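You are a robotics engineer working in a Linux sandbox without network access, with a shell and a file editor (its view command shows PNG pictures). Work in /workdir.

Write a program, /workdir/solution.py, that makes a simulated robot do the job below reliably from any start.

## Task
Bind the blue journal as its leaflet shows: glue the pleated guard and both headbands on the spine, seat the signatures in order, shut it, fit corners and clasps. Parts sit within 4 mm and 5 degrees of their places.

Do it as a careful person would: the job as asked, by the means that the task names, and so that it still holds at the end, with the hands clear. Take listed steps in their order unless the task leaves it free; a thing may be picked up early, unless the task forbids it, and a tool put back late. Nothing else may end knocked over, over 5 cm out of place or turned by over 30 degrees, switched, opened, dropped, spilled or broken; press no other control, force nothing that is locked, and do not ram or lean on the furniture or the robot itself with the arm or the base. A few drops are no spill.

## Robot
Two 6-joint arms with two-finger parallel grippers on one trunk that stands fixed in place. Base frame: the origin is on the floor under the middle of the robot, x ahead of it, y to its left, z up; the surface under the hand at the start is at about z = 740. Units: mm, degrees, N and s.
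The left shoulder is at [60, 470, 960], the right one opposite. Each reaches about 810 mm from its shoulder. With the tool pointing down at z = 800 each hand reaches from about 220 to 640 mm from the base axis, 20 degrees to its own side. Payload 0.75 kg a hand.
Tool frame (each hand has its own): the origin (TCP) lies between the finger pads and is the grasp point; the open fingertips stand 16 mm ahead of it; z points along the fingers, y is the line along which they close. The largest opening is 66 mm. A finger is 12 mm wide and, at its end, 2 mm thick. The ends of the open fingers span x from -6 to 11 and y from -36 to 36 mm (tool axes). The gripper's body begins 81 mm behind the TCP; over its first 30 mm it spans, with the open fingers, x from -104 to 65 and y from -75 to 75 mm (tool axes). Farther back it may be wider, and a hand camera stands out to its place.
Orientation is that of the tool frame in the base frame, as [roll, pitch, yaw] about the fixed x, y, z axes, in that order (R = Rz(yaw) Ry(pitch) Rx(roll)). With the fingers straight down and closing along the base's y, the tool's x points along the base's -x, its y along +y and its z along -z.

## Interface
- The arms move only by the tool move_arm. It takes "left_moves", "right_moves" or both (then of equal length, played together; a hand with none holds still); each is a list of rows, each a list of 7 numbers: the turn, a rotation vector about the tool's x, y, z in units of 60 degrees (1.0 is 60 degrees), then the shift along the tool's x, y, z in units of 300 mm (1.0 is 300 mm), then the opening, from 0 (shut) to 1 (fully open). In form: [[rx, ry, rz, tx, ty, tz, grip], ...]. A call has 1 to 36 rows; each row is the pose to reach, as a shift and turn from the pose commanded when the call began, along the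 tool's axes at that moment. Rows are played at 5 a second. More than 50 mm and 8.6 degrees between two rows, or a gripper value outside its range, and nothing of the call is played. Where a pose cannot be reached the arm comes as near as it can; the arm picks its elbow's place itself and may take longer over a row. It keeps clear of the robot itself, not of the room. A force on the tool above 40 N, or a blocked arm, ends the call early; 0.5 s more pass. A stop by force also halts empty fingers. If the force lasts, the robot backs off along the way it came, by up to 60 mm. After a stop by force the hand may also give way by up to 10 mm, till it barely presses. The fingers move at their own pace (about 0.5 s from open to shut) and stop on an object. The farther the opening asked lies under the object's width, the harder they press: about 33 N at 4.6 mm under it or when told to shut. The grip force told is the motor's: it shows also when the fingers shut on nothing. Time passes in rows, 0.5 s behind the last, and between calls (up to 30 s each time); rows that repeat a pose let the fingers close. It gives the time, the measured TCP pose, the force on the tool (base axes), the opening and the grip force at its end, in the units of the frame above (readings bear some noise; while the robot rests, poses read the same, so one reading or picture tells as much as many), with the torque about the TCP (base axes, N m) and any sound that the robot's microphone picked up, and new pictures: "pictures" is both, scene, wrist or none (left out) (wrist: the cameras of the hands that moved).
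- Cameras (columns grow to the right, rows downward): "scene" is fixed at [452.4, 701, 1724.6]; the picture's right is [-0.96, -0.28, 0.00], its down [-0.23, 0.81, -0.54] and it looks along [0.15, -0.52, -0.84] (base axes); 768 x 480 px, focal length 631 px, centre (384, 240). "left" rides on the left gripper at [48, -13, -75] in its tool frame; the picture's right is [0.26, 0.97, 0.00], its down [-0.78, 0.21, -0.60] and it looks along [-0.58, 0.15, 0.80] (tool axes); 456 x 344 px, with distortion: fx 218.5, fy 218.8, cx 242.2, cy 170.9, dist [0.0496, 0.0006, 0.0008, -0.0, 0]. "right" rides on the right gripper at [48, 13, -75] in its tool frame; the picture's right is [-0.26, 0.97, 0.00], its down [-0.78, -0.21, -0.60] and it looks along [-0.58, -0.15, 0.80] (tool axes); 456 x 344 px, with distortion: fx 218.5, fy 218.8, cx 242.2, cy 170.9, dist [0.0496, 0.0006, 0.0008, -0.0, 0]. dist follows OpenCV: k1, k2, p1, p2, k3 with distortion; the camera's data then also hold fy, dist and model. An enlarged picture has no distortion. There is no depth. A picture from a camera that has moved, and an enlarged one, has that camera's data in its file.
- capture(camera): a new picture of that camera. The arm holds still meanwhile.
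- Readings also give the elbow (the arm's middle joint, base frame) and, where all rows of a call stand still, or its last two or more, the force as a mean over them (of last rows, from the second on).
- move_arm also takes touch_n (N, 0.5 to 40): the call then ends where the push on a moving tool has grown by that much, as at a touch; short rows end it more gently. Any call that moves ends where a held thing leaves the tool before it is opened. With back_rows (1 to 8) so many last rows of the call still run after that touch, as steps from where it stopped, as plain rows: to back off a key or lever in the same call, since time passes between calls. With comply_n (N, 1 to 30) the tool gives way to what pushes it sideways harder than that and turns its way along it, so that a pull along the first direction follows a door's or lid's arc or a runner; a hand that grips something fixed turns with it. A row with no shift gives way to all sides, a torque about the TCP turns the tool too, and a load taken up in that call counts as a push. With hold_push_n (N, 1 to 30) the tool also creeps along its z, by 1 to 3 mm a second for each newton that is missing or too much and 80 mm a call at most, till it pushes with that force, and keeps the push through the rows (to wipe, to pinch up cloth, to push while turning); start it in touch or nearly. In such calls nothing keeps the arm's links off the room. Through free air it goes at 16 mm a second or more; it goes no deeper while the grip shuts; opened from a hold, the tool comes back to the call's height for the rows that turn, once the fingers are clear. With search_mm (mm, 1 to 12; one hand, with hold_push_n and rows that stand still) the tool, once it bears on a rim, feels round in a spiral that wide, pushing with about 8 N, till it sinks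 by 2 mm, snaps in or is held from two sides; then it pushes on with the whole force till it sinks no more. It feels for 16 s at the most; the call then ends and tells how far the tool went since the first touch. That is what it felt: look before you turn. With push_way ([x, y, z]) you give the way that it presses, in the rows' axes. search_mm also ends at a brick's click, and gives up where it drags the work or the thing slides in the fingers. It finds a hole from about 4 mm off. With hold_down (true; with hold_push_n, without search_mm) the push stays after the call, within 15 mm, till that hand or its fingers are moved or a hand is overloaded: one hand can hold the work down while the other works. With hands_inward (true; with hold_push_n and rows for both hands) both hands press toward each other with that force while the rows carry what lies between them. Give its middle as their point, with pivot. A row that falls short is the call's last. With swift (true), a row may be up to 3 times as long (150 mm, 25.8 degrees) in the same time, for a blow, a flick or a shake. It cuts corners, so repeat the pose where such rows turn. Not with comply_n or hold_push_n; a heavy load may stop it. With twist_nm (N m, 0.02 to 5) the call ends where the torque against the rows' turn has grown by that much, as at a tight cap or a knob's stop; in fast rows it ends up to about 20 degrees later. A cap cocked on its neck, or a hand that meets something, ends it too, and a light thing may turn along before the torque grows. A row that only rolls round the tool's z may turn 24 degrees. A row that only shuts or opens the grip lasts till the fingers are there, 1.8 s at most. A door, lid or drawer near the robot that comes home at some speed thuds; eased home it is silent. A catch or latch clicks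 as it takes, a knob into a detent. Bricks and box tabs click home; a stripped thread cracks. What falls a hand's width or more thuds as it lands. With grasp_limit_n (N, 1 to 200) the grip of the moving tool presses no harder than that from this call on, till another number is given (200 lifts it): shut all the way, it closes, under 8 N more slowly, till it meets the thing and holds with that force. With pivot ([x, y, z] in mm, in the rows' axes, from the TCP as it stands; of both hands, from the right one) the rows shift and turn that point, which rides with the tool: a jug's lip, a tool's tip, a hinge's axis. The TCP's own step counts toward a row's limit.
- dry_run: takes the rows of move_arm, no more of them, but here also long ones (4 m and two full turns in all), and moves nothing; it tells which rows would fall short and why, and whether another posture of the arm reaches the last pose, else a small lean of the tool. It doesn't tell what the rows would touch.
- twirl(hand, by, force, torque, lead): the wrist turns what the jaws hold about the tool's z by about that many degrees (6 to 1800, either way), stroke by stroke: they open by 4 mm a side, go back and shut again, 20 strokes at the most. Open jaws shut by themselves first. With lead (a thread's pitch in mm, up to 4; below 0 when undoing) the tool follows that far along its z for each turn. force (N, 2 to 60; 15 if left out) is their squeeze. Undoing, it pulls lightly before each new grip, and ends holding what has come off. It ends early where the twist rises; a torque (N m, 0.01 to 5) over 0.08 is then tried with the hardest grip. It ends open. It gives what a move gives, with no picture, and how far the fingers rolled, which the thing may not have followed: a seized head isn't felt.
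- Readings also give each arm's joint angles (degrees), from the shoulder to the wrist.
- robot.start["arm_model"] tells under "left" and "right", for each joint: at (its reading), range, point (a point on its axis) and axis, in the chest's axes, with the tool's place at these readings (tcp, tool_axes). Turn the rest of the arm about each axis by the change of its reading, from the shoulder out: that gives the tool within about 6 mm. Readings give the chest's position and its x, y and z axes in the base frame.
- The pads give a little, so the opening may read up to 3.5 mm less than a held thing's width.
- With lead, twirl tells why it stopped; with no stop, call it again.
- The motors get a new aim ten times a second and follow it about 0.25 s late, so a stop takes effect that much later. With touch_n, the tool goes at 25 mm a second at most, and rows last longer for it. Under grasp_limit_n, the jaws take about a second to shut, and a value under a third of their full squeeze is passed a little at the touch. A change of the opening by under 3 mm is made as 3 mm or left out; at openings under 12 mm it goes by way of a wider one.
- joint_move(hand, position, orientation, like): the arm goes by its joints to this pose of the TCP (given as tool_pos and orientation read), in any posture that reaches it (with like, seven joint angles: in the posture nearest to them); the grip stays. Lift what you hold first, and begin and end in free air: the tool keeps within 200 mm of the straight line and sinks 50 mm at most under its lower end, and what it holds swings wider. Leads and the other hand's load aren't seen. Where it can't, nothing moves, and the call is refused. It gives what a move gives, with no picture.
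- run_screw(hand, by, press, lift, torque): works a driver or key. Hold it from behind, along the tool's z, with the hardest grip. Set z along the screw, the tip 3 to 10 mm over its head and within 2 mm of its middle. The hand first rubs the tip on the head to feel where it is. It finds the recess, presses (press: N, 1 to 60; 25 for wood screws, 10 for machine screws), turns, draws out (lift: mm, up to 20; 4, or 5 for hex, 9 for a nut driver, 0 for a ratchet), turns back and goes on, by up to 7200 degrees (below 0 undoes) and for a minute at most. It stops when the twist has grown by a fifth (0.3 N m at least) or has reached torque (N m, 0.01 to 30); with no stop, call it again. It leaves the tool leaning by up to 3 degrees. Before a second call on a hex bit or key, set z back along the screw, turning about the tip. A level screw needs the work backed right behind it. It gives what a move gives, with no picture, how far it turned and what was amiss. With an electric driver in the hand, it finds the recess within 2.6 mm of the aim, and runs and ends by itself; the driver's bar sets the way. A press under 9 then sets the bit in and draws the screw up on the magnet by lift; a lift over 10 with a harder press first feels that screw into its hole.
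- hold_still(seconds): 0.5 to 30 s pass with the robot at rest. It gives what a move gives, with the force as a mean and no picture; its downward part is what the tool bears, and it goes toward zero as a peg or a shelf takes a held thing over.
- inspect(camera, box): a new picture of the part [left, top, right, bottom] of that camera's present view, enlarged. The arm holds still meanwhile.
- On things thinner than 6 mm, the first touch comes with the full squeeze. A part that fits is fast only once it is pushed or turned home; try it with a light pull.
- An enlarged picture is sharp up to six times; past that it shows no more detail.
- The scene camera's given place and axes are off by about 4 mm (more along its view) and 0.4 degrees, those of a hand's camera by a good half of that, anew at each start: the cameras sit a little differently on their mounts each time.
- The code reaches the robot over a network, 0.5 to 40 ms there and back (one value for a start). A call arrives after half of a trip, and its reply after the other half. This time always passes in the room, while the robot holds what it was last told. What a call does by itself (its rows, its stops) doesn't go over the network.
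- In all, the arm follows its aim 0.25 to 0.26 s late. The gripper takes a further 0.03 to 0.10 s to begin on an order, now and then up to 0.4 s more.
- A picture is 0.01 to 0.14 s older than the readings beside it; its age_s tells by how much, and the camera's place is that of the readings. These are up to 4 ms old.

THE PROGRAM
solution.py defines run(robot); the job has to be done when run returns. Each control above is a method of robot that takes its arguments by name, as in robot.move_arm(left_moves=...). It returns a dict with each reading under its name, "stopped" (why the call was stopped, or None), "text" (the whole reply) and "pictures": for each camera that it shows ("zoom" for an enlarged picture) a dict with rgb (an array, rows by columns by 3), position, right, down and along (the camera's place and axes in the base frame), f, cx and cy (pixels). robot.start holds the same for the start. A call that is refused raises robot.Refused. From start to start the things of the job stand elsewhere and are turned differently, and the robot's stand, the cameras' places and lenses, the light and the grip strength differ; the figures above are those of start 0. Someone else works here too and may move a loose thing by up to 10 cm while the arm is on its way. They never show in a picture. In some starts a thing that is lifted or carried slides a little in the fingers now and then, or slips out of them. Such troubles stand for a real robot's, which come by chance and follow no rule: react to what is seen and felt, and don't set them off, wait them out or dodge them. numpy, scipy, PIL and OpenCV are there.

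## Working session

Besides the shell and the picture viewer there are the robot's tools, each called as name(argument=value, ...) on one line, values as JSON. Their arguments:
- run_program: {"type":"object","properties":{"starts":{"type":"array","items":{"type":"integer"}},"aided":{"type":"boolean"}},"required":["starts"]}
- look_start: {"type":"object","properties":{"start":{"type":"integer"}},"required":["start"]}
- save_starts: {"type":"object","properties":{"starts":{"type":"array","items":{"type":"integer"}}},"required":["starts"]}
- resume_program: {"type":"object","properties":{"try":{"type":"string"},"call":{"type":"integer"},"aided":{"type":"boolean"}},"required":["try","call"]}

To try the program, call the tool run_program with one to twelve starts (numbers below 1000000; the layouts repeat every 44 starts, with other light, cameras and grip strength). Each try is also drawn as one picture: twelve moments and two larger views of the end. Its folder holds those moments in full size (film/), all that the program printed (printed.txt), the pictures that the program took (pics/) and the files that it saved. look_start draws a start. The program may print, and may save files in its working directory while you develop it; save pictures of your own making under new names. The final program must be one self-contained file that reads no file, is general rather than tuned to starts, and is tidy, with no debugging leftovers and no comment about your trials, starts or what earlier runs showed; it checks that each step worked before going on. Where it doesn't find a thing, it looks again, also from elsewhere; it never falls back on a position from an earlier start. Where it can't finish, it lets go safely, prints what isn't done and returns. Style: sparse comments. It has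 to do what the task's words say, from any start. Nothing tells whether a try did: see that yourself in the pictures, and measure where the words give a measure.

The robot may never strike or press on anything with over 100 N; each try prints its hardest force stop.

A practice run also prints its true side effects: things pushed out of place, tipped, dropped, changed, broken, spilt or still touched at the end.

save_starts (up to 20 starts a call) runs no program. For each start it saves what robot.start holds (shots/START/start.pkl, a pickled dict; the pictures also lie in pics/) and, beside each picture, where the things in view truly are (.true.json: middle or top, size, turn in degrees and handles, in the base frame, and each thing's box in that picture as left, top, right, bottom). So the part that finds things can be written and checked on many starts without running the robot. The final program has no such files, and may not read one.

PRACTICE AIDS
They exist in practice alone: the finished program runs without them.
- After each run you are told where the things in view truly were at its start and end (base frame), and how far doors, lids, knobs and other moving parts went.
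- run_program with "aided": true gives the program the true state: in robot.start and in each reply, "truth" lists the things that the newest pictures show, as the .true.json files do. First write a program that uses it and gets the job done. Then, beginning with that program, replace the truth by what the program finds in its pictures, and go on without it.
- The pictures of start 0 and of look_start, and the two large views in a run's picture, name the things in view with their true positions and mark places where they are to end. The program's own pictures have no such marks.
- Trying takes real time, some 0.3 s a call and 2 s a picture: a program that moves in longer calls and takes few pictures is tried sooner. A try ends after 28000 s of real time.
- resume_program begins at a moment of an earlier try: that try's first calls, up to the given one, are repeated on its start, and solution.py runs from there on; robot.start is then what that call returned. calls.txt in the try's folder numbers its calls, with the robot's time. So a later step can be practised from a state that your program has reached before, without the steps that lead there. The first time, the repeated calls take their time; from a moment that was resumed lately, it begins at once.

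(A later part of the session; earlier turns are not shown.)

```bash
cd /workdir && cat src/h_grasp.py
```

```text
# ---------------------------------------------------------------- taking and setting down

Hold = namedtuple('Hold', 'point axis width cost')
Grip = namedtuple('Grip', 'pose width opening approach twist', defaults=(None, 0))
Plan = namedtuple('Plan', 'cost grip goal awkwardness')
HOLDS = {
    GUARD: [Hold((x, 0, 9), Y, 37.4, abs(x) / 15) for x in (0, -20, 20, -40, 40)],
    BAND: [Hold((x, 0, z), Y, 36, abs(x) / 2 + (z - 10) / 3) for x in (0, -2, 2, -4, 4) for z in (10, 13, 15)],
    CLASP: [Hold((0, 0, -6), Y, 57.8, 0)],
    CORNER: [Hold((-8, 0, -5), Y, 7.2, 0)],
    BOTTLE: [Hold((0, 0, 70), rot(a * Z) @ Y, 34, 0) for a in range(0, 180, 15)],
    **{SIGNATURES[colour]: [Hold((tab + x, 0, 100), Y, 4.8, abs(x) / 4) for x in (0, -3, 3)] for colour, tab in TAB.items()}}
# For moving a part out of an awkward place.
SPARE_HOLDS = {
    GUARD: HOLDS[GUARD] + [Hold((x, 0, 13), Y, 37.4, 1 + abs(x) / 15) for x in (0, -30, 30, -55, 55)],
    BAND: [Hold((x, 0, z), Y, 36, abs(x) / 4) for x, z in ((0, 10), (0, 13), (-4.5, 10), (4.5, 10))]
    + [Hold((0, y, 11), X, 8, abs(y) / 8) for y in (0, -9, 9)] + [Hold((x, 0, 8), Z, 16, 1) for x in (-4.5, 4.5)],
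    CLASP: HOLDS[CLASP] + [Hold((0, y, -1), X, 15.8, 1 + abs(y) / 15) for y in (0, -15, 15)]}
STANCES = [UPRIGHT, ON_SIDE, ON_SIDE.T]


def pinching(point, R):
    return pose(np.asarray(point, float) - R @ PINCH, R)


def slant(T):
    return np.degrees(np.arccos(np.clip(-T[2, 2], -1, 1)))


def strain(hand, T):
    """The cost of how far the hand leans at T, and how near it is to the ends of its reach there or a little higher."""
    return (slant(T) / 25) ** 2 + 80 / max(min(hand.ease(above(T, up)) for up in (0, 25)), 0.01)


def close_ups(shape, poses):
    """Lists of points to be seen together: a part at those poses, and each end of the guard."""
    points, x = np.vstack([apply(T, shape.corners) for T in poses]), np.tile(shape.corners[:, 0], len(poses))
    return [points] + [points[way * x > 70] for way in (1, -1) if shape is GUARD]


class Handler(Finder):
    def plan(self, hand, part, goals, holds=None, lift=25, yielding=(), twist=0):
        """The best Plan to take the part and bring it to one of the goals (given by its index); its cost is inf if there is none.

        With a twist, the fingers come turned by that much; they swing the part round as they shut, or hold it askew."""
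        options = []
        for hold in holds or HOLDS[part.shape]:
            start = nudge(part.T @ pose(hold.point), np.r_[0, 0, 0, twist * Z]) @ inv(pose(hold.point))
            across = unit(np.cross(hold.axis, Z if abs(hold.axis[2]) < 0.5 else X))
            for z in (rot(turn * hold.axis) @ across for turn in range(0, 360, 5)):
                for y in (hold.axis, -hold.axis) if start[2, :3] @ z < -0.45 else ():
                    G = pinching(hold.point, np.c_[np.cross(y, z), y, z])
                    first = min(hand.ease(over(start @ G, up)) for up in (0, lift))
                    for k, goal in enumerate(goals) if first > 2 else ():
                        ease = min(first, *(hand.ease(above(goal @ G, up)) for up in (0, lift))) if slant(goal @ G) < 63 else 0
                        if ease > 2:
                            pick = (slant(start @ G) / 25) ** 2
                            cost = pick + (slant(goal @ G) / 25) ** 2 + 80 / ease + hold.cost
                            options.append((cost, pick + 80 / first, start @ G, G, hold.width, k))
        best = Plan(np.inf, None, None, np.inf)
        for cost, pick, T, G, width, k in sorted(options, key=lambda option: option[0])[:700]:
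            if cost < best.cost:
                cost += self.squeeze(hand, goals[k] @ G, (width - 1, width + 4), [part, *yielding], 0, 2 * (best.cost - cost)) / 2
            for spare in (10, 6, 4, 2.5) if cost < best.cost else ():
                opening, tight = min(width + 2 * spare + abs(twist) / 2, 66), 2 / spare - 0.2
                tight += self.squeeze(hand, T, [opening], [], 0.7, best.cost - cost - tight)
                if cost + tight < best.cost:
                    best = Plan(cost + tight, Grip(G, width, opening, inv(part.T) @ T, abs(twist)), k, pick + tight)
        self.note('plan', None, what=part.name, n=len(options), **(dict(twist=twist) if twist else {}), **(dict(cost=best.cost, awk=best.awkwardness, slants=[slant(T @ best.grip.pose) for T in (part.T, goals[best.goal])], at=apply(best.grip.pose, PINCH), open=best.grip.opening) if best.grip else {}))
        return best

    def squeeze(self, hand, T, gaps, but, least, most):
        """The cost of how tight it is for the gripper at T and over it; inf under the least room or over the most cost."""
        cost = 0
        for up, gap in product((0, 10, 25, 50), gaps):
            room = self.room(hand, over(T, up), gap, but, 4) if cost < most else 0
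            if room <= least:
                return np.inf
            cost = max(cost, 3 / room - 0.75)
        return cost

    def entry(self, hand, T, gap):
        """How far over T the gripper is free to move about."""
        return next((up for up in range(4, 120, 2) if all(
            self.room(hand, pose(d) @ over(T, up), gap, most=2) > 1.5 for d in 3 * np.array([X, -X, Y, -Y]))), 120)

    def hover(self, hand, T, height):
        return next((over(T, up) for up in range(int(height), 0, -5) if hand.ease(over(T, up)) > 3), T)

    def see(self, hands, part, also=(), spots=None):
        """Looks, and makes sure that the part is there."""
        fit = self.look(hands, [part, *also], spots)
        if fit.share(part) < 0.3 and fit.length(part)[1] > 60:
            raise Trouble(f'the {part.name} is not where it was')
        return fit

    def check_on(self, hand, part):
        try:
            self.see([hand], part)
        except Trouble:
            self.doubt(part)
            raise

    def take(self, hand, part, grip, force=200, lift=35):
        try:
            self.reach_for(hand, part, grip)
            hand.jaws(0, grasp_limit_n=force)
            self.note('take', None, hand, part=part, end=gap_between(part.T @ grip.approach, hand.tool.T), gap=hand.gap)
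            skews = np.radians(np.linspace(0, grip.twist))
            misses = np.abs((grip.width + 11 * np.sin(skews)) / np.cos(skews) - 0.8 - hand.gap)
            if misses.min() > 2.2:
                raise Trouble(f'the fingers missed the {part.name}')
        except Trouble:
            self.doubt(part)
            raise
        self.clasped(hand, part, grip._replace(pose=between(grip.pose, grip.approach, misses.argmin() / len(misses))))
        hand.line(self.hover(hand, hand.meant, lift), 7)

    def reach_for(self, hand, part, grip):
        at = lambda up: over(part.T @ grip.approach, up)
        hand.jaws(grip.opening)
        up = max(self.entry(hand, at(0), grip.opening), 8)
        self.travel(hand, self.hover(hand, at(0), up + 40))
        self.see([hand], part)
        self.travel(hand, self.hover(hand, at(0), up + 12))
        run = (at(0) - at(12))[:3, 3]
        hand.settle(at(up), run, tries=1)
        self.see([hand], part)
        if hand.ease(at(0)) < 0 or self.room(hand, at(0), most=1) < -0.7:
            raise Trouble(f'the {part.name} has to be taken in another way')
        hand.settle(at(up), run, 0.9)
        hand.step(at(0))

    def clasped(self, hand, part, grip):
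        """The shut fingers have centred the part and squared it to their faces."""
        if part.shape in LOOSE and part.parent is self.board:
            part.origin = part.local
        part.taken = inv(self.board.T) @ hand.tool.T
        sway = np.sqrt(turned(part.cov, hand.tool.R.T @ part.parent.R)[4, 4]) + part.shape.radius / 200
        part.attach(hand.tool)
        hand.held, hand.held_gap = part, hand.gap
        off = gap_between(part.local @ grip.approach @ pose(PINCH), pose(PINCH)) * [1, 0, 1, 0, 1, 0]
        part.local = nudge(pose(PINCH), off) @ inv(grip.pose @ pose(PINCH))
        reach, up = carry(part.local[:3, 3] - PINCH), hand.tool.R[2]
        swung = grip.twist * np.array([np.r_[0, 0, 0, up / 5], np.r_[np.cross(up, Y) / 3, 0, 0, 0]])
        part.cov = reach @ (spread((0.8, 0.25, 0.8), (0.3, sway, 0.4)) + swung.T @ swung) @ reach.T
        part.play = reach @ spread((0.3, 0.05, 0.3), (0.05, part.shape.radius / 300, 0.05)) @ reach.T
        part.stray = reach @ spread((4, 0.5, 4), (0.5, 8, 0.5)) @ reach.T

    def watch(self, hand, target, T, yaw=70):
        """Sets the other hand where it sees the target while this one works at T; gives the hands that see it."""
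        helper = hand.mate
        busy = [solid for up in (0, 60) for solid in hand.solids(above(T, up), 66)]
        view = self.viewpoint(helper, target, 230, 25, -yaw * helper.side, busy)
        if view is None:
            return [hand]
        elsewhere = (np.abs(gap_between(view, helper.meant)) > [30, 30, 30, 7, 7, 7]).any()
        if elsewhere or clearance(helper.solids(helper.meant, 66), busy, APART) < APART:
            if helper.gap < 60:
                helper.jaws(66)
            self.travel(helper, view)
        return [hand, helper]

    def bring(self, hand, goal, up, also=(), run=-12 * Z):
        """Brings what the hand holds to that height over its goal, a function that gives the pose it is to have."""
        part = hand.held
        target = lambda: goal() @ inv(part.local)
        spots = lambda: close_ups(part.shape, [part.T, goal()])
        eyes = self.watch(hand, apply(above(goal(), up), part.shape.middle), target())
        self.travel(hand, self.hover(hand, pose(-2 * run * [1, 1, 0]) @ target(), up + 30))
        self.see(eyes, part, [self.spine, *also], spots())
        self.travel(hand, pose(-run) @ above(target(), up))
        hand.settle(above(target(), up), run, tries=1)
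        self.see(eyes, part, [self.spine, *also], spots())
        miss = hand.settle(above(target(), up), run)
        self.note('bring', None, hand, part=part, miss=miss)
        return eyes

    def lower(self, hand, T, end):
        """Goes down in short steps to that height over T; False if it is held up on the way."""
        up = hand.meant[2, 3] - T[2, 3]
        for height in np.linspace(up, end, int((up - end) / 3) + 2)[1:]:
            hand.step(above(T, height))
            lag = hand.tool.p[2] - hand.meant[2, 3]
            self.note('down', None, miss=np.r_[height, hand.tool.p - hand.meant[:3, 3]])
            if lag > 4.5:
                break
            hand.adapt(0.5 * (height > 1 and lag < 1.5))
        self.note('lower', None, hand, part=hand.held, miss=gap_between(hand.tool.T, T))
        return hand.tool.p[2] - T[2, 3] < max(end, 0) + 4

    def edge_over(self, hand, T, push):
        """Moves sideways, just above the glue, till the hand is over T or beyond it along push; gives how far it is still off."""
        for tries_left in (2, 1, 0):
            miss = (T[:3, 3] - hand.tool.p) * [1, 1, 0]
            miss -= push * min(miss @ push, 0)
            touching = hand.tool.p[2] < T[2, 3] + 1
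            self.note('down', None, miss=np.r_[tries_left, hand.tool.p - T[:3, 3]])
            if np.linalg.norm(miss) < 0.8 or not tries_left or (touching and np.linalg.norm(miss) < 2):
                return np.linalg.norm(miss) * (not touching)
            hand.step(above(pose(miss) @ hand.meant, 2 * touching))

    def release(self, hand, parent, up=40):
        part, hand.held = hand.held, None
        part.attach(parent)
        part.cov, part.play, part.stray = spread(1, 1), spread(0.2, 0.3), None
        gaps = [hand.held_gap + more for more in (13, 9, 7)]
        hand.jaws(next((gap for gap in gaps if self.room(hand, hand.tool.T, gap, [part], 1) > 0.5), gaps[-1]))
        hand.line(self.hover(hand, hand.meant, up), 8)

    def set_down(self, hand, local, up=10):
        """Puts what the hand holds at that pose on the binding board."""
        part = hand.held
        target = lambda: self.board.T @ local @ inv(part.local)
        self.travel(hand, self.hover(hand, target(), up + 25))
        known = len(self.parts)
        self.see([hand], part)
        if len(self.parts) < known:
            raise Trouble('something has been moved')
        aims = [target()]
        if part is self.bottle:
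            across = unit(np.cross(target()[:3, 1], Z))
            aims = [self.board.T @ part.taken] + [pose(aside * across) @ target() for aside in (0, -2, 2)]
        for T in aims:
            hand.settle(above(T, up), tolerance=0.9)
            if self.lower(hand, T, -2):
                break
            hand.line(above(T, up), 6)
        else:
            self.unsettle(part.shape in LOOSE)
            raise Trouble(f'the {part.name} cannot be set down there')
        self.release(hand, self.board, up + 35)
        if part.shape in LOOSE:
            local = self.resting(part.shape, apply(local, part.shape.middle), rot(-tipping(local)) @ local[:3, :3])
        part.local, part.cov, part.play = local, 3 * FLAT, 0.1 * FLAT
        self.check_on(hand, part)

    def free_places(self, hand, part, face):
        """For each turn of the part, the roomiest place on the binding board that is in good reach.

        A headband is stood up on the open back board, where the hand has room to lean; it is laid there with its roll in reach."""
        cover = self.covers[1]
        inward = (shoulder(hand.side) - apply(cover.T, 74 * Y)) * [1, 1, 0]
        high = part.shape is BAND and face is not UPRIGHT and cover.R[2, 2] > 0.99 and np.linalg.norm(inward) < 530
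        spots = np.array(list(product(range(-100, 101, 10), range(-370, -139, 10), [DECK])))
        if high:
            spots = apply(self.spine.local @ cover.local, [(x, 74, 0) for x in (0, 25, -25, 50, -50)])
        others = apply(inv(self.board.T), np.vstack([apply(b.T, b.shape.probes) for b in self.things([part, self.table])]))
        tree = cKDTree(others[others[:, 2] > spots[0, 2] + 2, :2])
        far = np.linalg.norm((apply(self.board.T, spots) - shoulder(hand.side))[:, :2], axis=1)
        for R in (rot(yaw * Z) @ face for yaw in range(0, 360, 30)):
            foot = spots[:, None] + (part.shape.probes[::len(part.shape.probes) // 40] - part.shape.middle) @ R.T
            room = np.minimum(tree.query(foot[..., :2])[0].min(1), 70) * on_deck(foot, 6).all(1)
            best = np.argmax(room - np.maximum(far - 500, 0) / 4 - 1000 * (room < 10))
            if room[best] >= 10 and not (high and R[:, 2] @ unit(inward) < -0.2):
                yield self.resting(part.shape, spots[best], R)

    def place_for(self, hand):
        """A free place for the loose part in the hand."""
        def cost(place):
            T = self.board.T @ place @ inv(part.local)
            return strain(hand, T) + min(self.squeeze(hand, T, [hand.gap + 5], [part], 0, 10), 99) + 4 * (place[2, 2] < 0.5)

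        part = hand.held
        self.survey()
        return min([place for face in STANCES for place in self.free_places(hand, part, face)] or [part.origin], key=cost)

    def rearrange(self, part, limit=np.inf):
        """Moves a loose part to a free place on the binding board, upright if it can; False if it can't be taken.

        One that lay on its side is let go leaning a little, and rocks onto its foot."""
        faces = [rot(-10 * part.R[2, 0] * Y)] + STANCES[1:] if abs(part.R[2, 2]) < 0.5 else [UPRIGHT]
        hands = sorted(self.hands, key=lambda hand: abs(part.p[1] - shoulder(hand.side)[1]) - 150 * (hand is self.right))
        for twist, hand, face in product((0, 28, -28) if limit == np.inf else [0], hands, faces):
            places = list(self.free_places(hand, part, face))
            holds = [hold for hold in SPARE_HOLDS[part.shape] if not twist or hold.width < part.shape.radius]
            plan = self.plan(hand, part, [self.board.T @ place for place in places], holds, twist=twist)
            if plan.cost < limit:
                self.take(hand, part, plan.grip)
                self.set_down(hand, self.place_for(hand) if twist else places[plan.goal])
                return True
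        return False

    def drag(self, goal):
        """Slides the binding board to that pose, one hand on a corner stand and one on the rack."""
        grips = {self.right: Grip(pinching((-95, STANDS[1], 5), lean(0)), 4, 20),
                 self.left: Grip(pinching((-42, RACK[-1], -8), rot(-2 * X) @ lean(0)), 18, 24)}
        for hand, grip in grips.items():
            hand.jaws(grip.opening)
            self.travel(hand, above(self.board.T @ grip.pose, 100))
            self.look([hand])
            T = self.board.T @ grip.pose
            hand.settle(above(T, 90), tolerance=1.5, tries=2)
            hand.line(above(T, 22), 10)
            self.look([hand], spots=[T[:3, 3] + box(25, 25, 25)])
            hand.settle(above(T, 12), -8 * Z, 1.0, 3)
            hand.step(T)
            hand.jaws(0, grasp_limit_n=200)
            if abs(hand.gap - grip.width) > 2.5:
                raise Trouble('there is no hold on the binding board')
        self.unsettle()
        marks = apply(inv(self.board.T), [hand.tool.p for hand in grips])
        for _ in range(3):
            now, meant = self.board.T, [hand.meant for hand in grips]
            far = np.linalg.norm(apply(goal, marks) - apply(now, marks), axis=1).max()
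            if far < 2.5:
                break
            steps = [between(now, goal, t) @ inv(now) for t in np.linspace(0, 1, int(far / 6) + 2)[1:]]
            try:
                play({hand: hand.orders([hand.joints_for(D @ T) for D in steps]) for hand, T in zip(grips, meant)})
            finally:
                ends = np.array([hand.tool.p for hand in grips])
                a, b = np.diff(ends, axis=0)[0], np.diff(marks, axis=0)[0]
                R = rot(np.degrees(np.arctan2(a[1], a[0]) - np.arctan2(b[1], b[0])) * Z)
                self.board.T = pose([*(ends.mean(0) - R @ marks.mean(0))[:2], LEVEL], R)
        self.note('drag', None, miss=gap_between(self.board.T, goal), p=self.board.p)
        for hand in grips:
            hand.relax()
        for hand, grip in grips.items():
            hand.jaws(grip.opening)
            hand.shift(100 * Z, 10)
        self.doubt_hands()

    def unsettle(self, all_of_them=False):
        """Loose parts that don't lie wholly on the binding board will have to be found anew."""
        for part in self.things():
            if part.shape in LOOSE and part.parent is self.board and (all_of_them or not self.settled(part)):
                self.doubt(part)
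```

```bash
cd /workdir && cat src/e_hand.py
```

```text
# ---------------------------------------------------------------- one arm with its camera

HUB = np.array([450.0, 0.0, 800.0])
DRIFT = spread(0.8, 0.2)
SAG = np.array([0, -1.25, -0.45, 0, 0, 0])
FRICTION = np.array([0.18, 0.9, 0.25, 0.08, 0.08, 0.2])
SLACK = np.array([0.03, 0.1, 0.05, 0.05, 0.05, 0.05])
PINCH = np.array([3.85, 0, 11.0])
PLAY = np.array([0.3, 0.3, 0.3, 0.4, 0.4, 0.5])
LOWEST, HIGHEST = np.array([-170, -90, 5, -165, 16, -170]), np.array([170, 68, 170, 165, 122, 170])


class Trouble(Exception):
    pass


def picture_pose(picture):
    axes = np.array([picture['right'], picture['down'], picture['along']]).T
    return pose(picture['position'], Rotation.from_matrix(axes).as_matrix())


def between(A, B, t):
    return nudge(A, t * gap_between(B, A))


class Hand:
    """Keeps the tool's true pose from the motor readings and a running calibration."""

    def __init__(self, robot, name):
        self.robot, self.name, self.side = robot, name, SIDE[name]
        self.tool = Frame()
        self.camera = Frame(parent=self.tool)
        self.fingers = [Body('finger', shape, parent=self.tool) for shape in FINGERS]
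        self.palm = Body('palm', palm_shape(self.side), parent=self.tool)
        self.limbs = [Body('arm', LIMB), Body('arm', LIMB)]
        # Joint offsets, error of the base, and what neither explains.
        self.state = np.zeros(18)
        self.cov = np.zeros((18, 18))
        self.cov[:6, :6] = np.diag(np.square([2.0, 1.0, 1.0, 4.0, 2.0, 3.0]))
        self.cov[6:12, 6:12], self.cov[12:, 12:] = spread(7, 0.5), DRIFT
        self.leads = np.array([SAG - FRICTION, SAG + FRICTION])
        self.way, self.run, self.practised = np.zeros((3, 6), int)
        self.q = self.mate = self.held = self.held_gap = None
        self.grip, self.adrift = 1.0, True
        self.update(robot.start)
        self.camera.local = inv(self.told) @ picture_pose(robot.start['pictures'][name])
        self.goal, self.order = self.q, self.q + SAG
        self.aim = forward(self.side, self.order)[0]

    def read(self, reply):
        self.update(reply)
        self.mate.update(reply)

    def update(self, reply):
        get = lambda key: np.array(reply[f'{self.name}_{key}'], float)
        self.reply, self.gap = reply, float(get('finger_gap'))
        self.told = pose(get('tool_pos'), Rotation.from_euler('xyz', get('orientation'), degrees=True).as_matrix())
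        q = np.delete(get('joint angles'), 2)
        T, J = forward(self.side, q)
        q = q + np.linalg.solve(J.T @ J + np.eye(6), J.T @ gap_between(self.told, T))
        if self.q is not None:
            moved = np.abs(q - self.q).max()
            keep = np.exp(-moved / 25 - 0.03 * (moved > 0.08))
            self.state[12:] *= keep
            self.cov[12:] *= keep
            self.cov[:, 12:] *= keep
            self.cov[12:, 12:] += (1 - keep ** 2) * DRIFT
        self.q = q
        self.tool.T = self.true_pose(q)
        for finger, way in zip(self.fingers, (1, -1)):
            finger.local = pose(way * self.gap / 2 * Y)
        self.limbs[0].T, self.limbs[1].T = limbs(self.side, q)

    def base(self):
        return nudge(pose(HUB), self.state[6:12]) @ pose(-HUB)

    def true_pose(self, q):
        return nudge(self.base() @ forward(self.side, q + self.state[:6])[0], self.state[12:])

    def joints_for(self, T):
        return inverse(self.side, inv(self.base()) @ nudge(T, -self.state[12:])) - self.state[:6]

    def ease(self, T):
        """How far a pose is from the ends of the arm's reach, in mm or degrees; below 0 it can't be reached."""
        q = self.joints_for(T)
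        return min(598 - stretch(self.side, inv(self.base()) @ T), 2 * (q - LOWEST).min(), 2 * (HIGHEST - q).min())

    def leeway(self, T, gap):
        """How far the gripper stays from where the robot would stop it: its trunk, the arm's foot and the upper arm."""
        q = self.joints_for(T)
        p = np.vstack([apply(P, shape.corners) for shape, P in self.solids(forward(self.side, q)[0], gap)])
        foot, upper = p - shoulder(self.side), apply(inv(limbs(self.side, q)[0]), p)
        beyond = np.array([(p[:, 0] - 180, p[:, 2] - 841), (np.hypot(*foot.T[:2]) - 117, foot[:, 2] + 63),
                           (np.hypot(*upper.T[:2]) - 56, upper[:, 2] - UPPER)])
        return np.linalg.norm(beyond.clip(0), axis=1).min()

    def sensitivity(self):
        return np.hstack([forward(self.side, self.q + self.state[:6])[1], carry(self.tool.p - HUB), np.eye(6)])

    def prior(self):
        H = self.sensitivity()
        return self.true_pose(self.q), H @ self.cov @ H.T

    def learn(self, T, cov):
        """Takes over a pose of the tool that was fitted from self.prior()."""
        H, before = self.sensitivity(), self.prior()[1]
        gain = self.cov @ H.T @ np.linalg.inv(before)
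        for _ in range(3):
            self.state += gain @ gap_between(T, self.true_pose(self.q))
        self.cov = self.cov - gain @ (before - cov) @ gain.T
        self.tool.T = self.true_pose(self.q)

    def solids(self, T, gap):
        """The gripper at that pose and opening, for clearance()."""
        return [(shape, T @ pose(way * gap / 2 * Y)) for shape, way in zip(FINGERS, (1, -1))] + [(self.palm.shape, T)]

    def send(self, order):
        """A joint move; it ends more exactly than rows do and makes the commanded pose a known one."""
        aim = forward(self.side, order)[0]
        angles = Rotation.from_matrix(aim[:3, :3]).as_euler('xyz', degrees=True)
        try:
            self.read(self.robot.joint_move(hand=self.name, position=aim[:3, 3].tolist(), orientation=angles.tolist(),
                                            like=np.insert(order, 2, 0).tolist()))
        except self.robot.Refused:
            return play({self: [order]})
        self.order, self.aim, self.adrift = order, aim, False
        return self.check()

    @property
    def dropped(self):
        return self.held is not None and self.gap < self.held_gap - 2

    def check(self, may_touch=False):
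        """Whether the last call ran to its end; raises Trouble where it ended badly."""
        stopped = self.reply['stopped']
        cut = bool(stopped) or 'out of reach' in self.reply['text']
        if cut:
            self.goal, self.order, self.adrift = self.q, self.q + self.lead, True
            self.aim = forward(self.side, self.order)[0]
        if self.dropped:
            raise Trouble(f'the {self.held.name} slipped from the fingers')
        if stopped and not may_touch:
            raise Trouble(f'the {self.name} arm was stopped: {stopped}')
        return not cut

    def orders(self, path):
        """Commands for a path of joint angles; each joint is led by what sag and friction hold back in its direction."""
        last, orders = self.goal, []
        for q in path:
            going = np.abs(q - last) > SLACK
            way = np.where(going, q > last, self.way)
            self.run = np.where(way == self.way, self.run, 0) + np.abs(q - last) * going
            before, self.way, last = self.lead, way, np.where(going, q, last)
            if not orders:
                orders.append(self.goal + 0.15 * before + 0.85 * self.lead)
            orders.append(q + self.lead)
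        self.goal = path[-1]
        return orders

    @property
    def lead(self):
        return self.leads[self.way, np.arange(6)]

    def adapt(self, gain):
        """Corrects the leads by the miss of a move that ended in free air."""
        weight = np.array([1, 1, 1, 2.5, 2.5, 2.5])
        J = forward(self.side, self.q)[1] * weight[:, None] * (self.run > 0.2)
        change = np.linalg.solve(J.T @ J + 2 * np.eye(6), J.T @ (weight * gap_between(self.meant, self.tool.T)))
        change *= gain / max(np.abs(change).max(), 1)
        self.leads += 0.35 * change
        self.leads[self.way, np.arange(6)] += 0.65 * change

    def arc(self, A, B, speed=30):
        """Joint angles from A to B, by the joints."""
        a, b = self.joints_for(A), self.joints_for(B)
        n = int(max(np.linalg.norm(B[:3, 3] - A[:3, 3]) / speed, np.abs(b - a).max() / 6)) + 2
        t = np.linspace(0, 1, n + 1)[1:]
        return list(a + np.outer(0.5 * t + 0.5 * t * t * (3 - 2 * t), b - a))

    def straight(self, A, B, speed):
        """Joint angles from A to B, on a straight line."""
        d = gap_between(B, A)
        n = int(max(np.linalg.norm(d[:3]) / speed, np.linalg.norm(d[3:]) / 5)) + 1
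        return [self.joints_for(between(A, B, (k + 1) / n)) for k in range(n)]

    @property
    def meant(self):
        """Where the last motion was meant to end."""
        return self.true_pose(self.goal)

    def follow(self, path, **options):
        return play({self: self.orders(path)}, **options)

    def line(self, T, speed=12, **options):
        return self.follow(self.straight(self.meant, T, speed), **options)

    def shift(self, d, speed=12, **options):
        return self.line(pose(d) @ self.meant, speed, **options)

    def step(self, T):
        """A short, exact move; joints that turn back take up their friction first."""
        lead = self.lead
        ready, order = self.orders([self.joints_for(T)])
        if np.abs(self.lead - lead)[:3].max() > 0.6:
            self.send(ready)
        return self.send(order)

    def settle(self, T, run=-12 * Z, tolerance=0.6, tries=4):
        """Comes to T along the vector run; where it misses, it goes back and allows for the miss."""
        for _ in range(tries):
            goal = self.joints_for(T)
            way = goal - self.joints_for(pose(-run) @ T)
            start = goal - np.where(way > 0, 1, -1) * np.maximum(np.abs(way), PLAY)
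            self.follow(list(np.linspace(self.goal, start, int(np.abs(start - self.goal).max() / 0.8) + 3)[1:]))
            self.adapt(0.2)
            self.step(T)
            self.adapt(0.9 if np.abs(goal - self.practised).max() > 3 else 0.55)
            self.practised = goal
            miss = gap_between(T, self.tool.T)
            if np.linalg.norm(np.r_[miss[:3] - 0.6 * unit(run) * (miss[:3] @ unit(run)), 0.4 * miss[3:]]) < tolerance:
                break
        return miss

    def relax(self):
        """Takes the command back to where the arm stands, so that it no longer presses."""
        self.goal, self.run = self.q, np.zeros(6)
        return play({self: [self.q + self.leads.mean(0)] * 2})

    def jaws(self, gap, **options):
        self.grip = float(np.clip(gap / 66, 0, 1))
        return play({self: [self.order] * (6 if options else 3)}, **options)

    def find_mount(self):
        """Finds how the camera sits on the hand from the outline of the fingers."""
        prior = self.camera.T, spread(2.5, 0.25)
        views = [self.picture()] + [self.picture(apply(f.T, box(14, 14, (0, 16)))) for f in self.fingers]
        search(views[:1], self.fingers, self.fingers, self.camera, prior[1])
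        return refine(views, self.fingers, self.fingers, {self.camera: prior}).share()

    def picture(self, points=None, margin=8):
        """An enlarged view that holds the points, or the whole view."""
        given = self.robot.start['pictures'][self.name]
        return zoomed(self.robot, self.name, given, self.camera, points, margin)


def play(orders, **options):
    """Sends joint commands {hand: list}, all of one length, as rows; False if the robot ended the call early."""
    hands = list(orders)
    poses, last = [], np.array([h.order for h in hands])
    for step in np.stack(list(orders.values()), 1):
        d = np.array([gap_between(forward(h.side, a)[0], forward(h.side, b)[0]) for h, a, b in zip(hands, step, last)])
        n = int(max(np.linalg.norm(d[:, :3], axis=1).max() / 42, np.linalg.norm(d[:, 3:], axis=1).max() / 7.5,
                    np.abs(step - last).max() / 9)) + 1
        poses += [[forward(h.side, q)[0] for h, q in zip(hands, last + (step - last) * (k + 1) / n)] for k in range(n)]
        last = step
    for part in np.array_split(np.array(poses), (len(poses) + 21) // 22):
        rows = {h.name + '_moves': [[*(rotvec(D[:3, :3]) / 60).tolist(), *(D[:3, 3] / 300).tolist(), h.grip]
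                                    for D in inv(h.aim) @ part[:, k]] for k, h in enumerate(hands)}
        hands[0].read(hands[0].robot.move_arm(**rows, **options))
        for k, h in enumerate(hands):
            h.aim, h.order = part[-1, k], last[k]
        if not all([h.check('touch_n' in options) for h in hands]):
            return False
    return True


def zoomed(robot, name, given, camera, points, margin):
    size = np.array(given['rgb'].shape[1::-1], float)
    middle, half = size / 2, size / 2
    if points is not None:
        v = apply(inv(camera.T), points)
        uv = np.array([given['cx'], given['cy']]) + given['f'] * v[:, :2] / np.maximum(v[:, 2:], 20)
        low, high = np.clip(uv.min(0) - margin, 0, size), np.clip(uv.max(0) + margin, 0, size)
        half = size / 2 * np.clip(((high - low) / size).max(), 1 / 6, 1)
        middle = np.clip((low + high) / 2, half, size - half)
    box_ = [int(round(a)) for a in (*(middle - half), *(middle + half))]
    return View(robot.inspect(camera=name, box=box_)['pictures']['zoom'], camera)
```

```bash
cd /workdir; for d in runs/047_start*; do echo $d; grep -hE "square|pressed|== (13|20)" $d/log.txt | cut -c1-110; done; cat src/f_bench.py
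```

```text
runs/047_start45
== 13 squaring the boards call 832 clock 1016 cpu 115
  square angles=[90.0 88.9] true [89.9, 89.3]
  pressed miss=[0.9 -1.4 -1.1 -0.0 -0.1 -0.4] gap=52.90
  square angles=[89.8 91.8] true [89.8, 92.0]
  pressed miss=[0.5 -0.5 -2.0 0.1 -0.1 -0.2] gap=53.30
  square angles=[90.6 91.0] true [90.4, 91.4]
== 20 the last squaring of the boards call 1241 clock 1521 cpu 161
  square angles=[89.6 91.5] true [89.9, 91.8]
  pressed miss=[-0.3 -0.6 -2.6 -0.1 0.1 0.0] gap=52.90
  square angles=[90.4 91.6] true [90.9, 91.6]
  pressed miss=[1.1 -0.8 -1.6 -0.2 -0.1 -0.2] gap=52.90
  square angles=[90.4 91.6] true [91.1, 91.5]
runs/047_start48
== 13 squaring the boards call 904 clock 1048 cpu 116
  square angles=[90.7 90.1] true [90.7, 90.3]
== 20 the last squaring of the boards call 1283 clock 1479 cpu 155
  square angles=[90.2 90.3] true [90.3, 90.5]
  pressed miss=[-0.6 0.4 -0.0 -0.0 -0.1 0.0] gap=53.00
  square angles=[90.5 90.2] true [90.2, 90.7]
runs/047_start49
== 13 squaring the boards call 859 clock 1033 cpu 158
  square angles=[89.5 90.2] true [89.6, 90.3]
  pressed miss=[1.0 -0.3 -0.6 0.1 0.0 -0.0] gap=52.80
  square angles=[91.2 90.2] true [91.3, 90.3]
== 20 the last squaring of the boards call 1267 clock 1503 cpu 197
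  square angles=[90.1 91.4] true [90.3, 91.7]
  pressed miss=[1.4 -0.9 -2.1 -0.2 -0.3 0.0] gap=52.50
  square angles=[90.4 91.5] true [90.8, 91.5]
runs/047_start55
== 13 squaring the boards call 946 clock 1159 cpu 144
  square angles=[89.6 90.3] true [89.5, 90.6]
  pressed miss=[0.9 -0.5 -1.4 0.0 -0.1 -0.4] gap=52.80
  square angles=[91.1 90.3] true [91.1, 90.6]
== 20 the last squaring of the boards call 1336 clock 1612 cpu 183
  square angles=[90.2 90.1] true [90.4, 90.3]
  pressed miss=[0.4 -0.8 -0.7 -0.2 0.1 -0.2] gap=52.50
  square angles=[90.0 91.5] true [91.9, 89.9]
runs/047_start61
== 13 squaring the boards call 858 clock 983 cpu 119
  square angles=[90.2 89.3] true [90.1, 89.8]
  pressed miss=[0.5 -0.1 -0.6 0.0 -0.1 -0.3] gap=52.80
  square angles=[91.0 89.4] true [91.0, 89.8]
== 20 the last squaring of the boards call 1266 clock 1447 cpu 160
  square angles=[89.9 90.3] true [89.8, 90.9]
  pressed miss=[0.1 -0.2 0.4 -0.0 -0.0 0.0] gap=53.00
  square angles=[90.4 90.0] true [90.1, 90.7]
runs/047_start62
== 13 squaring the boards call 1003 clock 1184 cpu 129
  square angles=[89.0 90.0] true [88.9, 90.2]
  pressed miss=[-0.1 -0.8 -1.4 -0.1 0.1 0.1] gap=53.00
  square angles=[91.5 89.9] true [91.4, 90.2]
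== 20 the last squaring of the boards call 1368 clock 1607 cpu 162
  square angles=[90.7 90.1] true [91.1, 90.1]
  pressed miss=[-1.1 -0.4 -0.9 -0.1 0.2 -0.2] gap=53.00
  square angles=[90.7 90.2] true [91.1, 90.1]
runs/047_start64
== 13 squaring the boards call 1029 clock 1216 cpu 141
  square angles=[89.8 89.7] true [89.7, 90.0]
== 20 the last squaring of the boards call 1476 clock 1734 cpu 185
  square angles=[89.3 90.5] true [88.1, 91.8]
  pressed miss=[0.1 -1.2 -4.3 -0.3 -0.0 0.0] gap=53.10
  square angles=[90.0 90.4] true [89.1, 91.9]
runs/047_start65
== 13 squaring the boards call 770 clock 892 cpu 105
  square angles=[89.8 89.8] true [89.8, 90.0]
== 20 the last squaring of the boards call 1174 clock 1331 cpu 141
  square angles=[89.4 90.3] true [89.8, 90.3]
  pressed miss=[-0.3 -0.2 -1.6 -0.2 -0.0 0.3] gap=52.80
  square angles=[89.8 90.7] true [90.4, 90.4]
runs/047_start72
== 13 squaring the boards call 948 clock 1176 cpu 126
  square angles=[89.8 89.9] true [89.7, 90.2]
== 20 the last squaring of the boards call 1314 clock 1608 cpu 160
  square angles=[87.9 91.7] true [88.1, 91.6]
  pressed miss=[-0.1 0.5 -1.0 0.0 -0.3 0.1] gap=52.40
  square angles=[90.0 91.6] true [90.5, 91.2]
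  pressed miss=[-0.2 0.1 0.1 0.0 -0.3 0.1] gap=52.40
  square angles=[90.2 91.6] true [90.7, 91.1]
runs/047_start75
== 13 squaring the boards call 885 clock 1030 cpu 119
  square angles=[90.2 90.3] true [90.3, 90.5]
== 20 the last squaring of the boards call 1253 clock 1445 cpu 154
  square angles=[89.0 90.9] true [89.1, 91.1]
  pressed miss=[-0.7 -0.8 -4.5 -0.3 -0.1 0.2] gap=52.60
  square angles=[89.9 91.1] true [90.7, 90.7]


# ---------------------------------------------------------------- the bench: what is where, and how to get there

FLAT = spread((1, 1, 0.02), (0.01, 0.01, 0.7))
APART, PALM_ROOM = 72, 5


def lean(angle, yaw=0):
    """The tool's axes when its fingers lean away from the robot."""
    return rot(yaw * Z) @ rot(-angle * Y) @ DOWN


def placed(bodies):
    return [(b.shape, b.T) for b in bodies]


def in_sight(eye, target, solids, but):
    """Whether nothing lies between the eye and the target, but within that distance of it."""
    far = np.linalg.norm(target - eye)
    return all(shape.cast(apply(inv(T), eye), ((target - eye) / far @ T[:3, :3])[None])[0][0] > far - but for shape, T in solids)


class Bench:
    def __init__(self, robot):
        self.robot = robot
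        self.left, self.right = self.hands = Hand(robot, 'left'), Hand(robot, 'right')
        self.left.mate, self.right.mate = self.right, self.left
        self.scene = Frame(picture_pose(robot.start['pictures']['scene']))
        self.scene_cov = spread(4, 0.4)
        self.table = Body('table', TABLE, pose([500, 0, LEVEL]))
        self.board = Body('binding board', BOARD, pose([500, 90, LEVEL]))
        self.spine = Body('case', SPINE, parent=self.board)
        self.spine.cov = self.spine.play = 0.2 * FLAT
        self.covers = [Body('front board', FRONT, parent=self.spine), Body('back board', BACK, parent=self.spine)]
        for cover, yaw in zip(self.covers, (0, 180)):
            cover.local = pose(R=rot(yaw * Z)) @ pose(23 * Y)
            cover.cov = cover.play = spread(0.01, (1, 0.01, 0.01))
        self.parts, self.obstacles = [], [Body('trunk', TRUNK)]

    def add(self, name, shape, local, cov, play=0.1 * FLAT):
        part = Body(name, shape, self.board.T @ local, self.board)
        part.cov, part.play, part.origin = cov, play, local
        self.parts.append(part)
        return part

    def things(self, but=()):
        """All that stands on the table."""
        return [b for b in [self.table, self.board, self.spine] + self.covers + self.parts
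                if b not in but and not any(b.rides(h.tool) for h in self.hands)]

    def arms(self):
        return [b for h in self.hands for b in h.fingers + h.limbs + [h.palm, h.held] if b]

    def everything(self):
        return self.things() + self.arms()

    # -- seeing

    def scene_view(self, points=None):
        return zoomed(self.robot, 'scene', self.robot.start['pictures']['scene'], self.scene, points, 4)

    def find(self, thing, marks, radius, yaws):
        """Finds the binding board or the case in the scene camera's view, by those marks on it."""
        view, before = self.scene_view(), (thing.T, self.scene.T)
        thing.T = scan(view, marks, self.things(), thing, radius, 7, yaws)[0][1]
        search([view], marks, self.everything(), thing, 4 * FLAT)
        ends = [box(140, (0, y), 10) for y in (390, -390)] if thing is self.board else [box(90, 140, (0, 110))]
        views = [view] + [self.scene_view(apply(thing.T, end)) for end in ends]
        priors = {thing: (thing.T, 16 * FLAT), self.scene: (self.scene.T, self.scene_cov)}
        fit = refine(views, marks, self.everything(), priors)
        self.note('find', None, what=thing.name, share=fit.share(), p=thing.p, yaw=heading(thing.T))
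        if fit.share() < 0.5:
            thing.T, self.scene.T = before
            return False
        self.scene_cov = spread(0.5, 0.03)
        return True

    def find_board(self, radius, yaws, but=()):
        marks = [b for b in self.marks() if b not in but]
        if not (self.find(self.board, marks, radius, yaws) or self.find(self.board, marks, 300, range(-32, 33, 4))):
            raise Trouble('the binding board is not to be found')
        self.doubt_hands()

    def doubt_hands(self):
        """The hands are calibrated by the binding board, so they take over what is unsure about its place."""
        for hand in self.hands:
            hand.cov[6:12, 6:12] += spread((1.5, 1.5, 0), (0, 0, 0.2))

    def marks(self):
        """The things whose places are known well enough to find a camera by them."""
        return [b for b in self.things([self.table]) if b.cov is None or np.trace(b.cov[:3, :3]) < 3]

    def locate(self, hand):
        """Finds the hand from its whole view, and gives that."""
        view, world, marks = hand.picture(), self.everything(), self.marks()
        T, cov = hand.prior()
        best = 0, T
        for k in range(3):
            hand.tool.T = T
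            if k or np.trace(cov[:3, :3]) > 9:
                search([view], marks, world, hand.tool, cov * (1 + k), tries=3000)
                search([view], marks, world, hand.tool, spread(2, 0.7))
            fit = refine([view], marks, world, {hand.tool: (T, cov)})
            if fit.share() > best[0]:
                best = fit.share(), hand.tool.T
            if fit.share() > 0.62:
                break
        hand.tool.T = best[1] if best[0] > 0.45 else T
        self.note('locate', view, hand, share=best[0], n=fit.length()[1], d=gap_between(best[1], T))
        if best[0] <= 0.45 and fit.length()[1] > 500:
            raise Trouble('the binding board is not where it was')
        return view

    def look(self, hands, things=(), spots=None):
        """Fits the hands and the things to new pictures of the spots (lists of points; else the things themselves)."""
        views, priors = [], {}
        for hand in hands:
            priors[hand.tool] = hand.prior()
            views += [self.locate(hand)] + [hand.picture(p) for p in spots or [b.corners for b in things]]
        world = self.everything()
        seen = self.marks() + [b for b in things if b not in self.marks()]
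        priors.update({thing: (thing.T, turned(thing.cov + thing.play, thing.parent.R)) for thing in things})
        was = {frame: frame.local for frame in priors}

        def fitted(priors):
            for frame in priors:
                frame.local = was[frame]
            for thing in things:
                if np.trace(priors[thing][1]) > 12:
                    search(views, [b for b in world if b.rides(thing)], world, thing, priors[thing][1], 2500)
            return refine(views, seen, world, priors, widths=(5, 3, 1.8)), {frame: frame.local for frame in priors}, priors

        fit, poses, priors = fitted(priors)
        for thing in things:
            if fit.share(thing) < 0.62:
                stray = 200 * thing.play if thing.stray is None else thing.stray
                strayed = fitted({**priors, thing: (priors[thing][0], priors[thing][1] + turned(stray, thing.parent.R))})
                if strayed[0].share(thing) > fit.share(thing) + 0.12:
                    self.note('STRAYED', None, what=thing.name, was=fit.share(thing), now=strayed[0].share(thing))
                    fit, poses, priors = strayed
        for frame, local in poses.items():
            frame.local = local
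        for hand in hands:
            hand.learn(hand.tool.T, fit.cov[hand.tool])
        for thing in things:
            thing.cov = turned(fit.cov[thing], thing.parent.R.T)
        for v in views:
            self.note('look', v, fit=fit, things=things, priors=priors, was=was, last=v is views[-1])
        return fit

    def note(self, *a, **k):
        pass

    # -- moving

    def room(self, hand, T, gap=None, but=(), most=25.0):
        """How far the gripper at T, and what it holds, is from the things on the table and from the robot."""
        gap = hand.gap if gap is None else gap
        *mine, palm = hand.solids(T, gap)
        most, others = min(most, 3 * hand.leeway(T, gap)), placed(self.things(but) + self.obstacles)
        if hand.held and hand.held not in but:
            mine.append((hand.held.shape, T @ hand.held.local))
        return clearance(mine, others, clearance([palm], others, most + PALM_ROOM) - PALM_ROOM)

    def apart(self, hand, T):
        """How far the gripper at T is from the other one."""
        return clearance(hand.solids(T, hand.gap), placed(hand.mate.fingers + [hand.mate.palm]), APART)

    def bottom(self, hand, T):
        solids = hand.solids(T, 66) + ([(hand.held.shape, T @ hand.held.local)] if hand.held else [])
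        return min(apply(P, shape.corners)[:, 2].min() for shape, P in solids)

    def top(self):
        return max(b.corners[:, 2].max() for b in self.things())

    def raised(self, hand, T, height):
        """T lifted till nothing of the hand is under that height; it leans and draws in as far as the reach asks for."""
        inward = unit((shoulder(hand.side) - T[:3, 3]) * [1, 1, 0])
        axis = T[:3, 1] * np.sign(np.cross(T[:3, 2], T[:3, 1]) @ inward)
        for k in range(30):
            P = nudge(T, np.r_[10 * max(k - 6, 0) * inward, 6 * min(k, 6) * axis])
            P = above(P, max(height - self.bottom(hand, P), 0))
            if hand.ease(P) > 4:
                return P
        return T

    def free(self, hand, start, path, need):
        dense = [hand.true_pose(q) for a, b in zip([hand.joints_for(start)] + path, path) for q in ((a + b) / 2, b)]
        least = min(self.apart(hand, start), APART) - 6
        return all(self.room(hand, T, most=need + 1) > need and self.apart(hand, T) > least for T in dense)

    def route(self, hand, start, T):
        """Joint angles from start to T through free air: directly where there is room, else over the top."""
        first, last = (min(0.7 * self.room(hand, P) - 1, 16) for P in (start, T))
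        path = hand.arc(start, T)
        if self.free(hand, start, path, max(min(first, last), min(np.linalg.norm(T[:3, 3] - start[:3, 3]) / 6 - 15, 12))):
            return path
        for height in self.top() + np.array([-75, -45, -10, 25, 85]):
            A, B = self.raised(hand, start, height), self.raised(hand, T, height)
            up, over, down = hand.straight(start, A, 22), hand.arc(A, B), hand.straight(B, T, 18)
            if self.free(hand, A, over, 16) and self.free(hand, start, up, first) and self.free(hand, B, down, last):
                return up + over + over[-1:] + down
        return None

    def get_to(self, hand, T, may_ask=True):
        """Moves to T, if there is a free way; the other hand makes way where it has to."""
        if hand.adrift:
            hand.step(hand.tool.T)
        path = self.route(hand, hand.meant, T) if self.apart(hand, T) >= APART else None
        if path is None:
            return may_ask and self.get_to(hand.mate, self.parking(hand.mate, [0]), False) and self.get_to(hand, T, False)
        if not hand.follow(path + path[-1:]):
            raise Trouble(f'the {hand.name} arm fell short on its way')
        hand.adapt(0.35)
        return True

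    def travel(self, hand, T):
        if not self.get_to(hand, T):
            raise Trouble(f'the {hand.name} arm has no free way')

    def parking(self, hand, turns=(-30, -55, 0, 25)):
        """A pose over the hand's own side of the table that is, as far as can be, out of the scene camera's way."""
        spots = apply(self.board.T, list(product((-180, -20, 140), range(-400, 401, 100), [0])))
        options = []
        for turn in turns:
            R = rot(turn * hand.side * Z)
            T = pose(shoulder(hand.side) + R @ [270, 0, 60], R @ lean(0))
            arm = hand.solids(T, 66) + [(LIMB, P) for P in limbs(hand.side, inverse(hand.side, T))]
            options.append((sum(not in_sight(self.scene.p, p, arm, 0) for p in spots), T))
        return min(options, key=lambda option: option[0])[1]

    def park(self):
        for hand in sorted(self.hands, key=lambda hand: -hand.tool.p[2]):
            self.travel(hand, self.parking(hand))

    def viewpoint(self, hand, target, distance, dip, yaw, busy=(), around=((0, 0, 0),)):
        """A pose from which the hand's camera sees the target from about that distance and direction, clear of the busy solids."""
        camera, options = hand.camera.local, []
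        for more, up, side, steeper, turn in product(range(0, 250, 25), (0.4, 0.25, 0.55), (0, -0.4, 0.4),
                                                     (0, -10, 10, 20, -20, 35), (0, -15, 15, -35, 35)):
            cost = more / 50 + abs(up - 0.4) * 3 + abs(side) + abs(steeper) / 12 + abs(turn) / 18
            options.append((cost, distance + more, (side, -up, 1), dip + steeper, yaw + turn))
        for _, far, spot, down, way in sorted(options):
            sight = camera[:3, :3] @ unit(np.array(spot))
            level = DOWN @ sight
            R = lean(np.degrees(np.arctan2(-level[2], level[0])) - down)
            R = rot((way - np.degrees(np.arctan2((R @ sight)[1], (R @ sight)[0]))) * Z) @ R
            T = pose(target - R @ (camera[:3, 3] + sight * far), R)
            if (hand.ease(T) > 8 and all(in_sight(apply(T, camera[:3, 3]), target + d, placed(self.things()), 15) for d in around)
                    and self.room(hand, T) > 20 and clearance(hand.solids(T, hand.gap), busy, APART + 6) > APART + 5):
                return T
        return None
```

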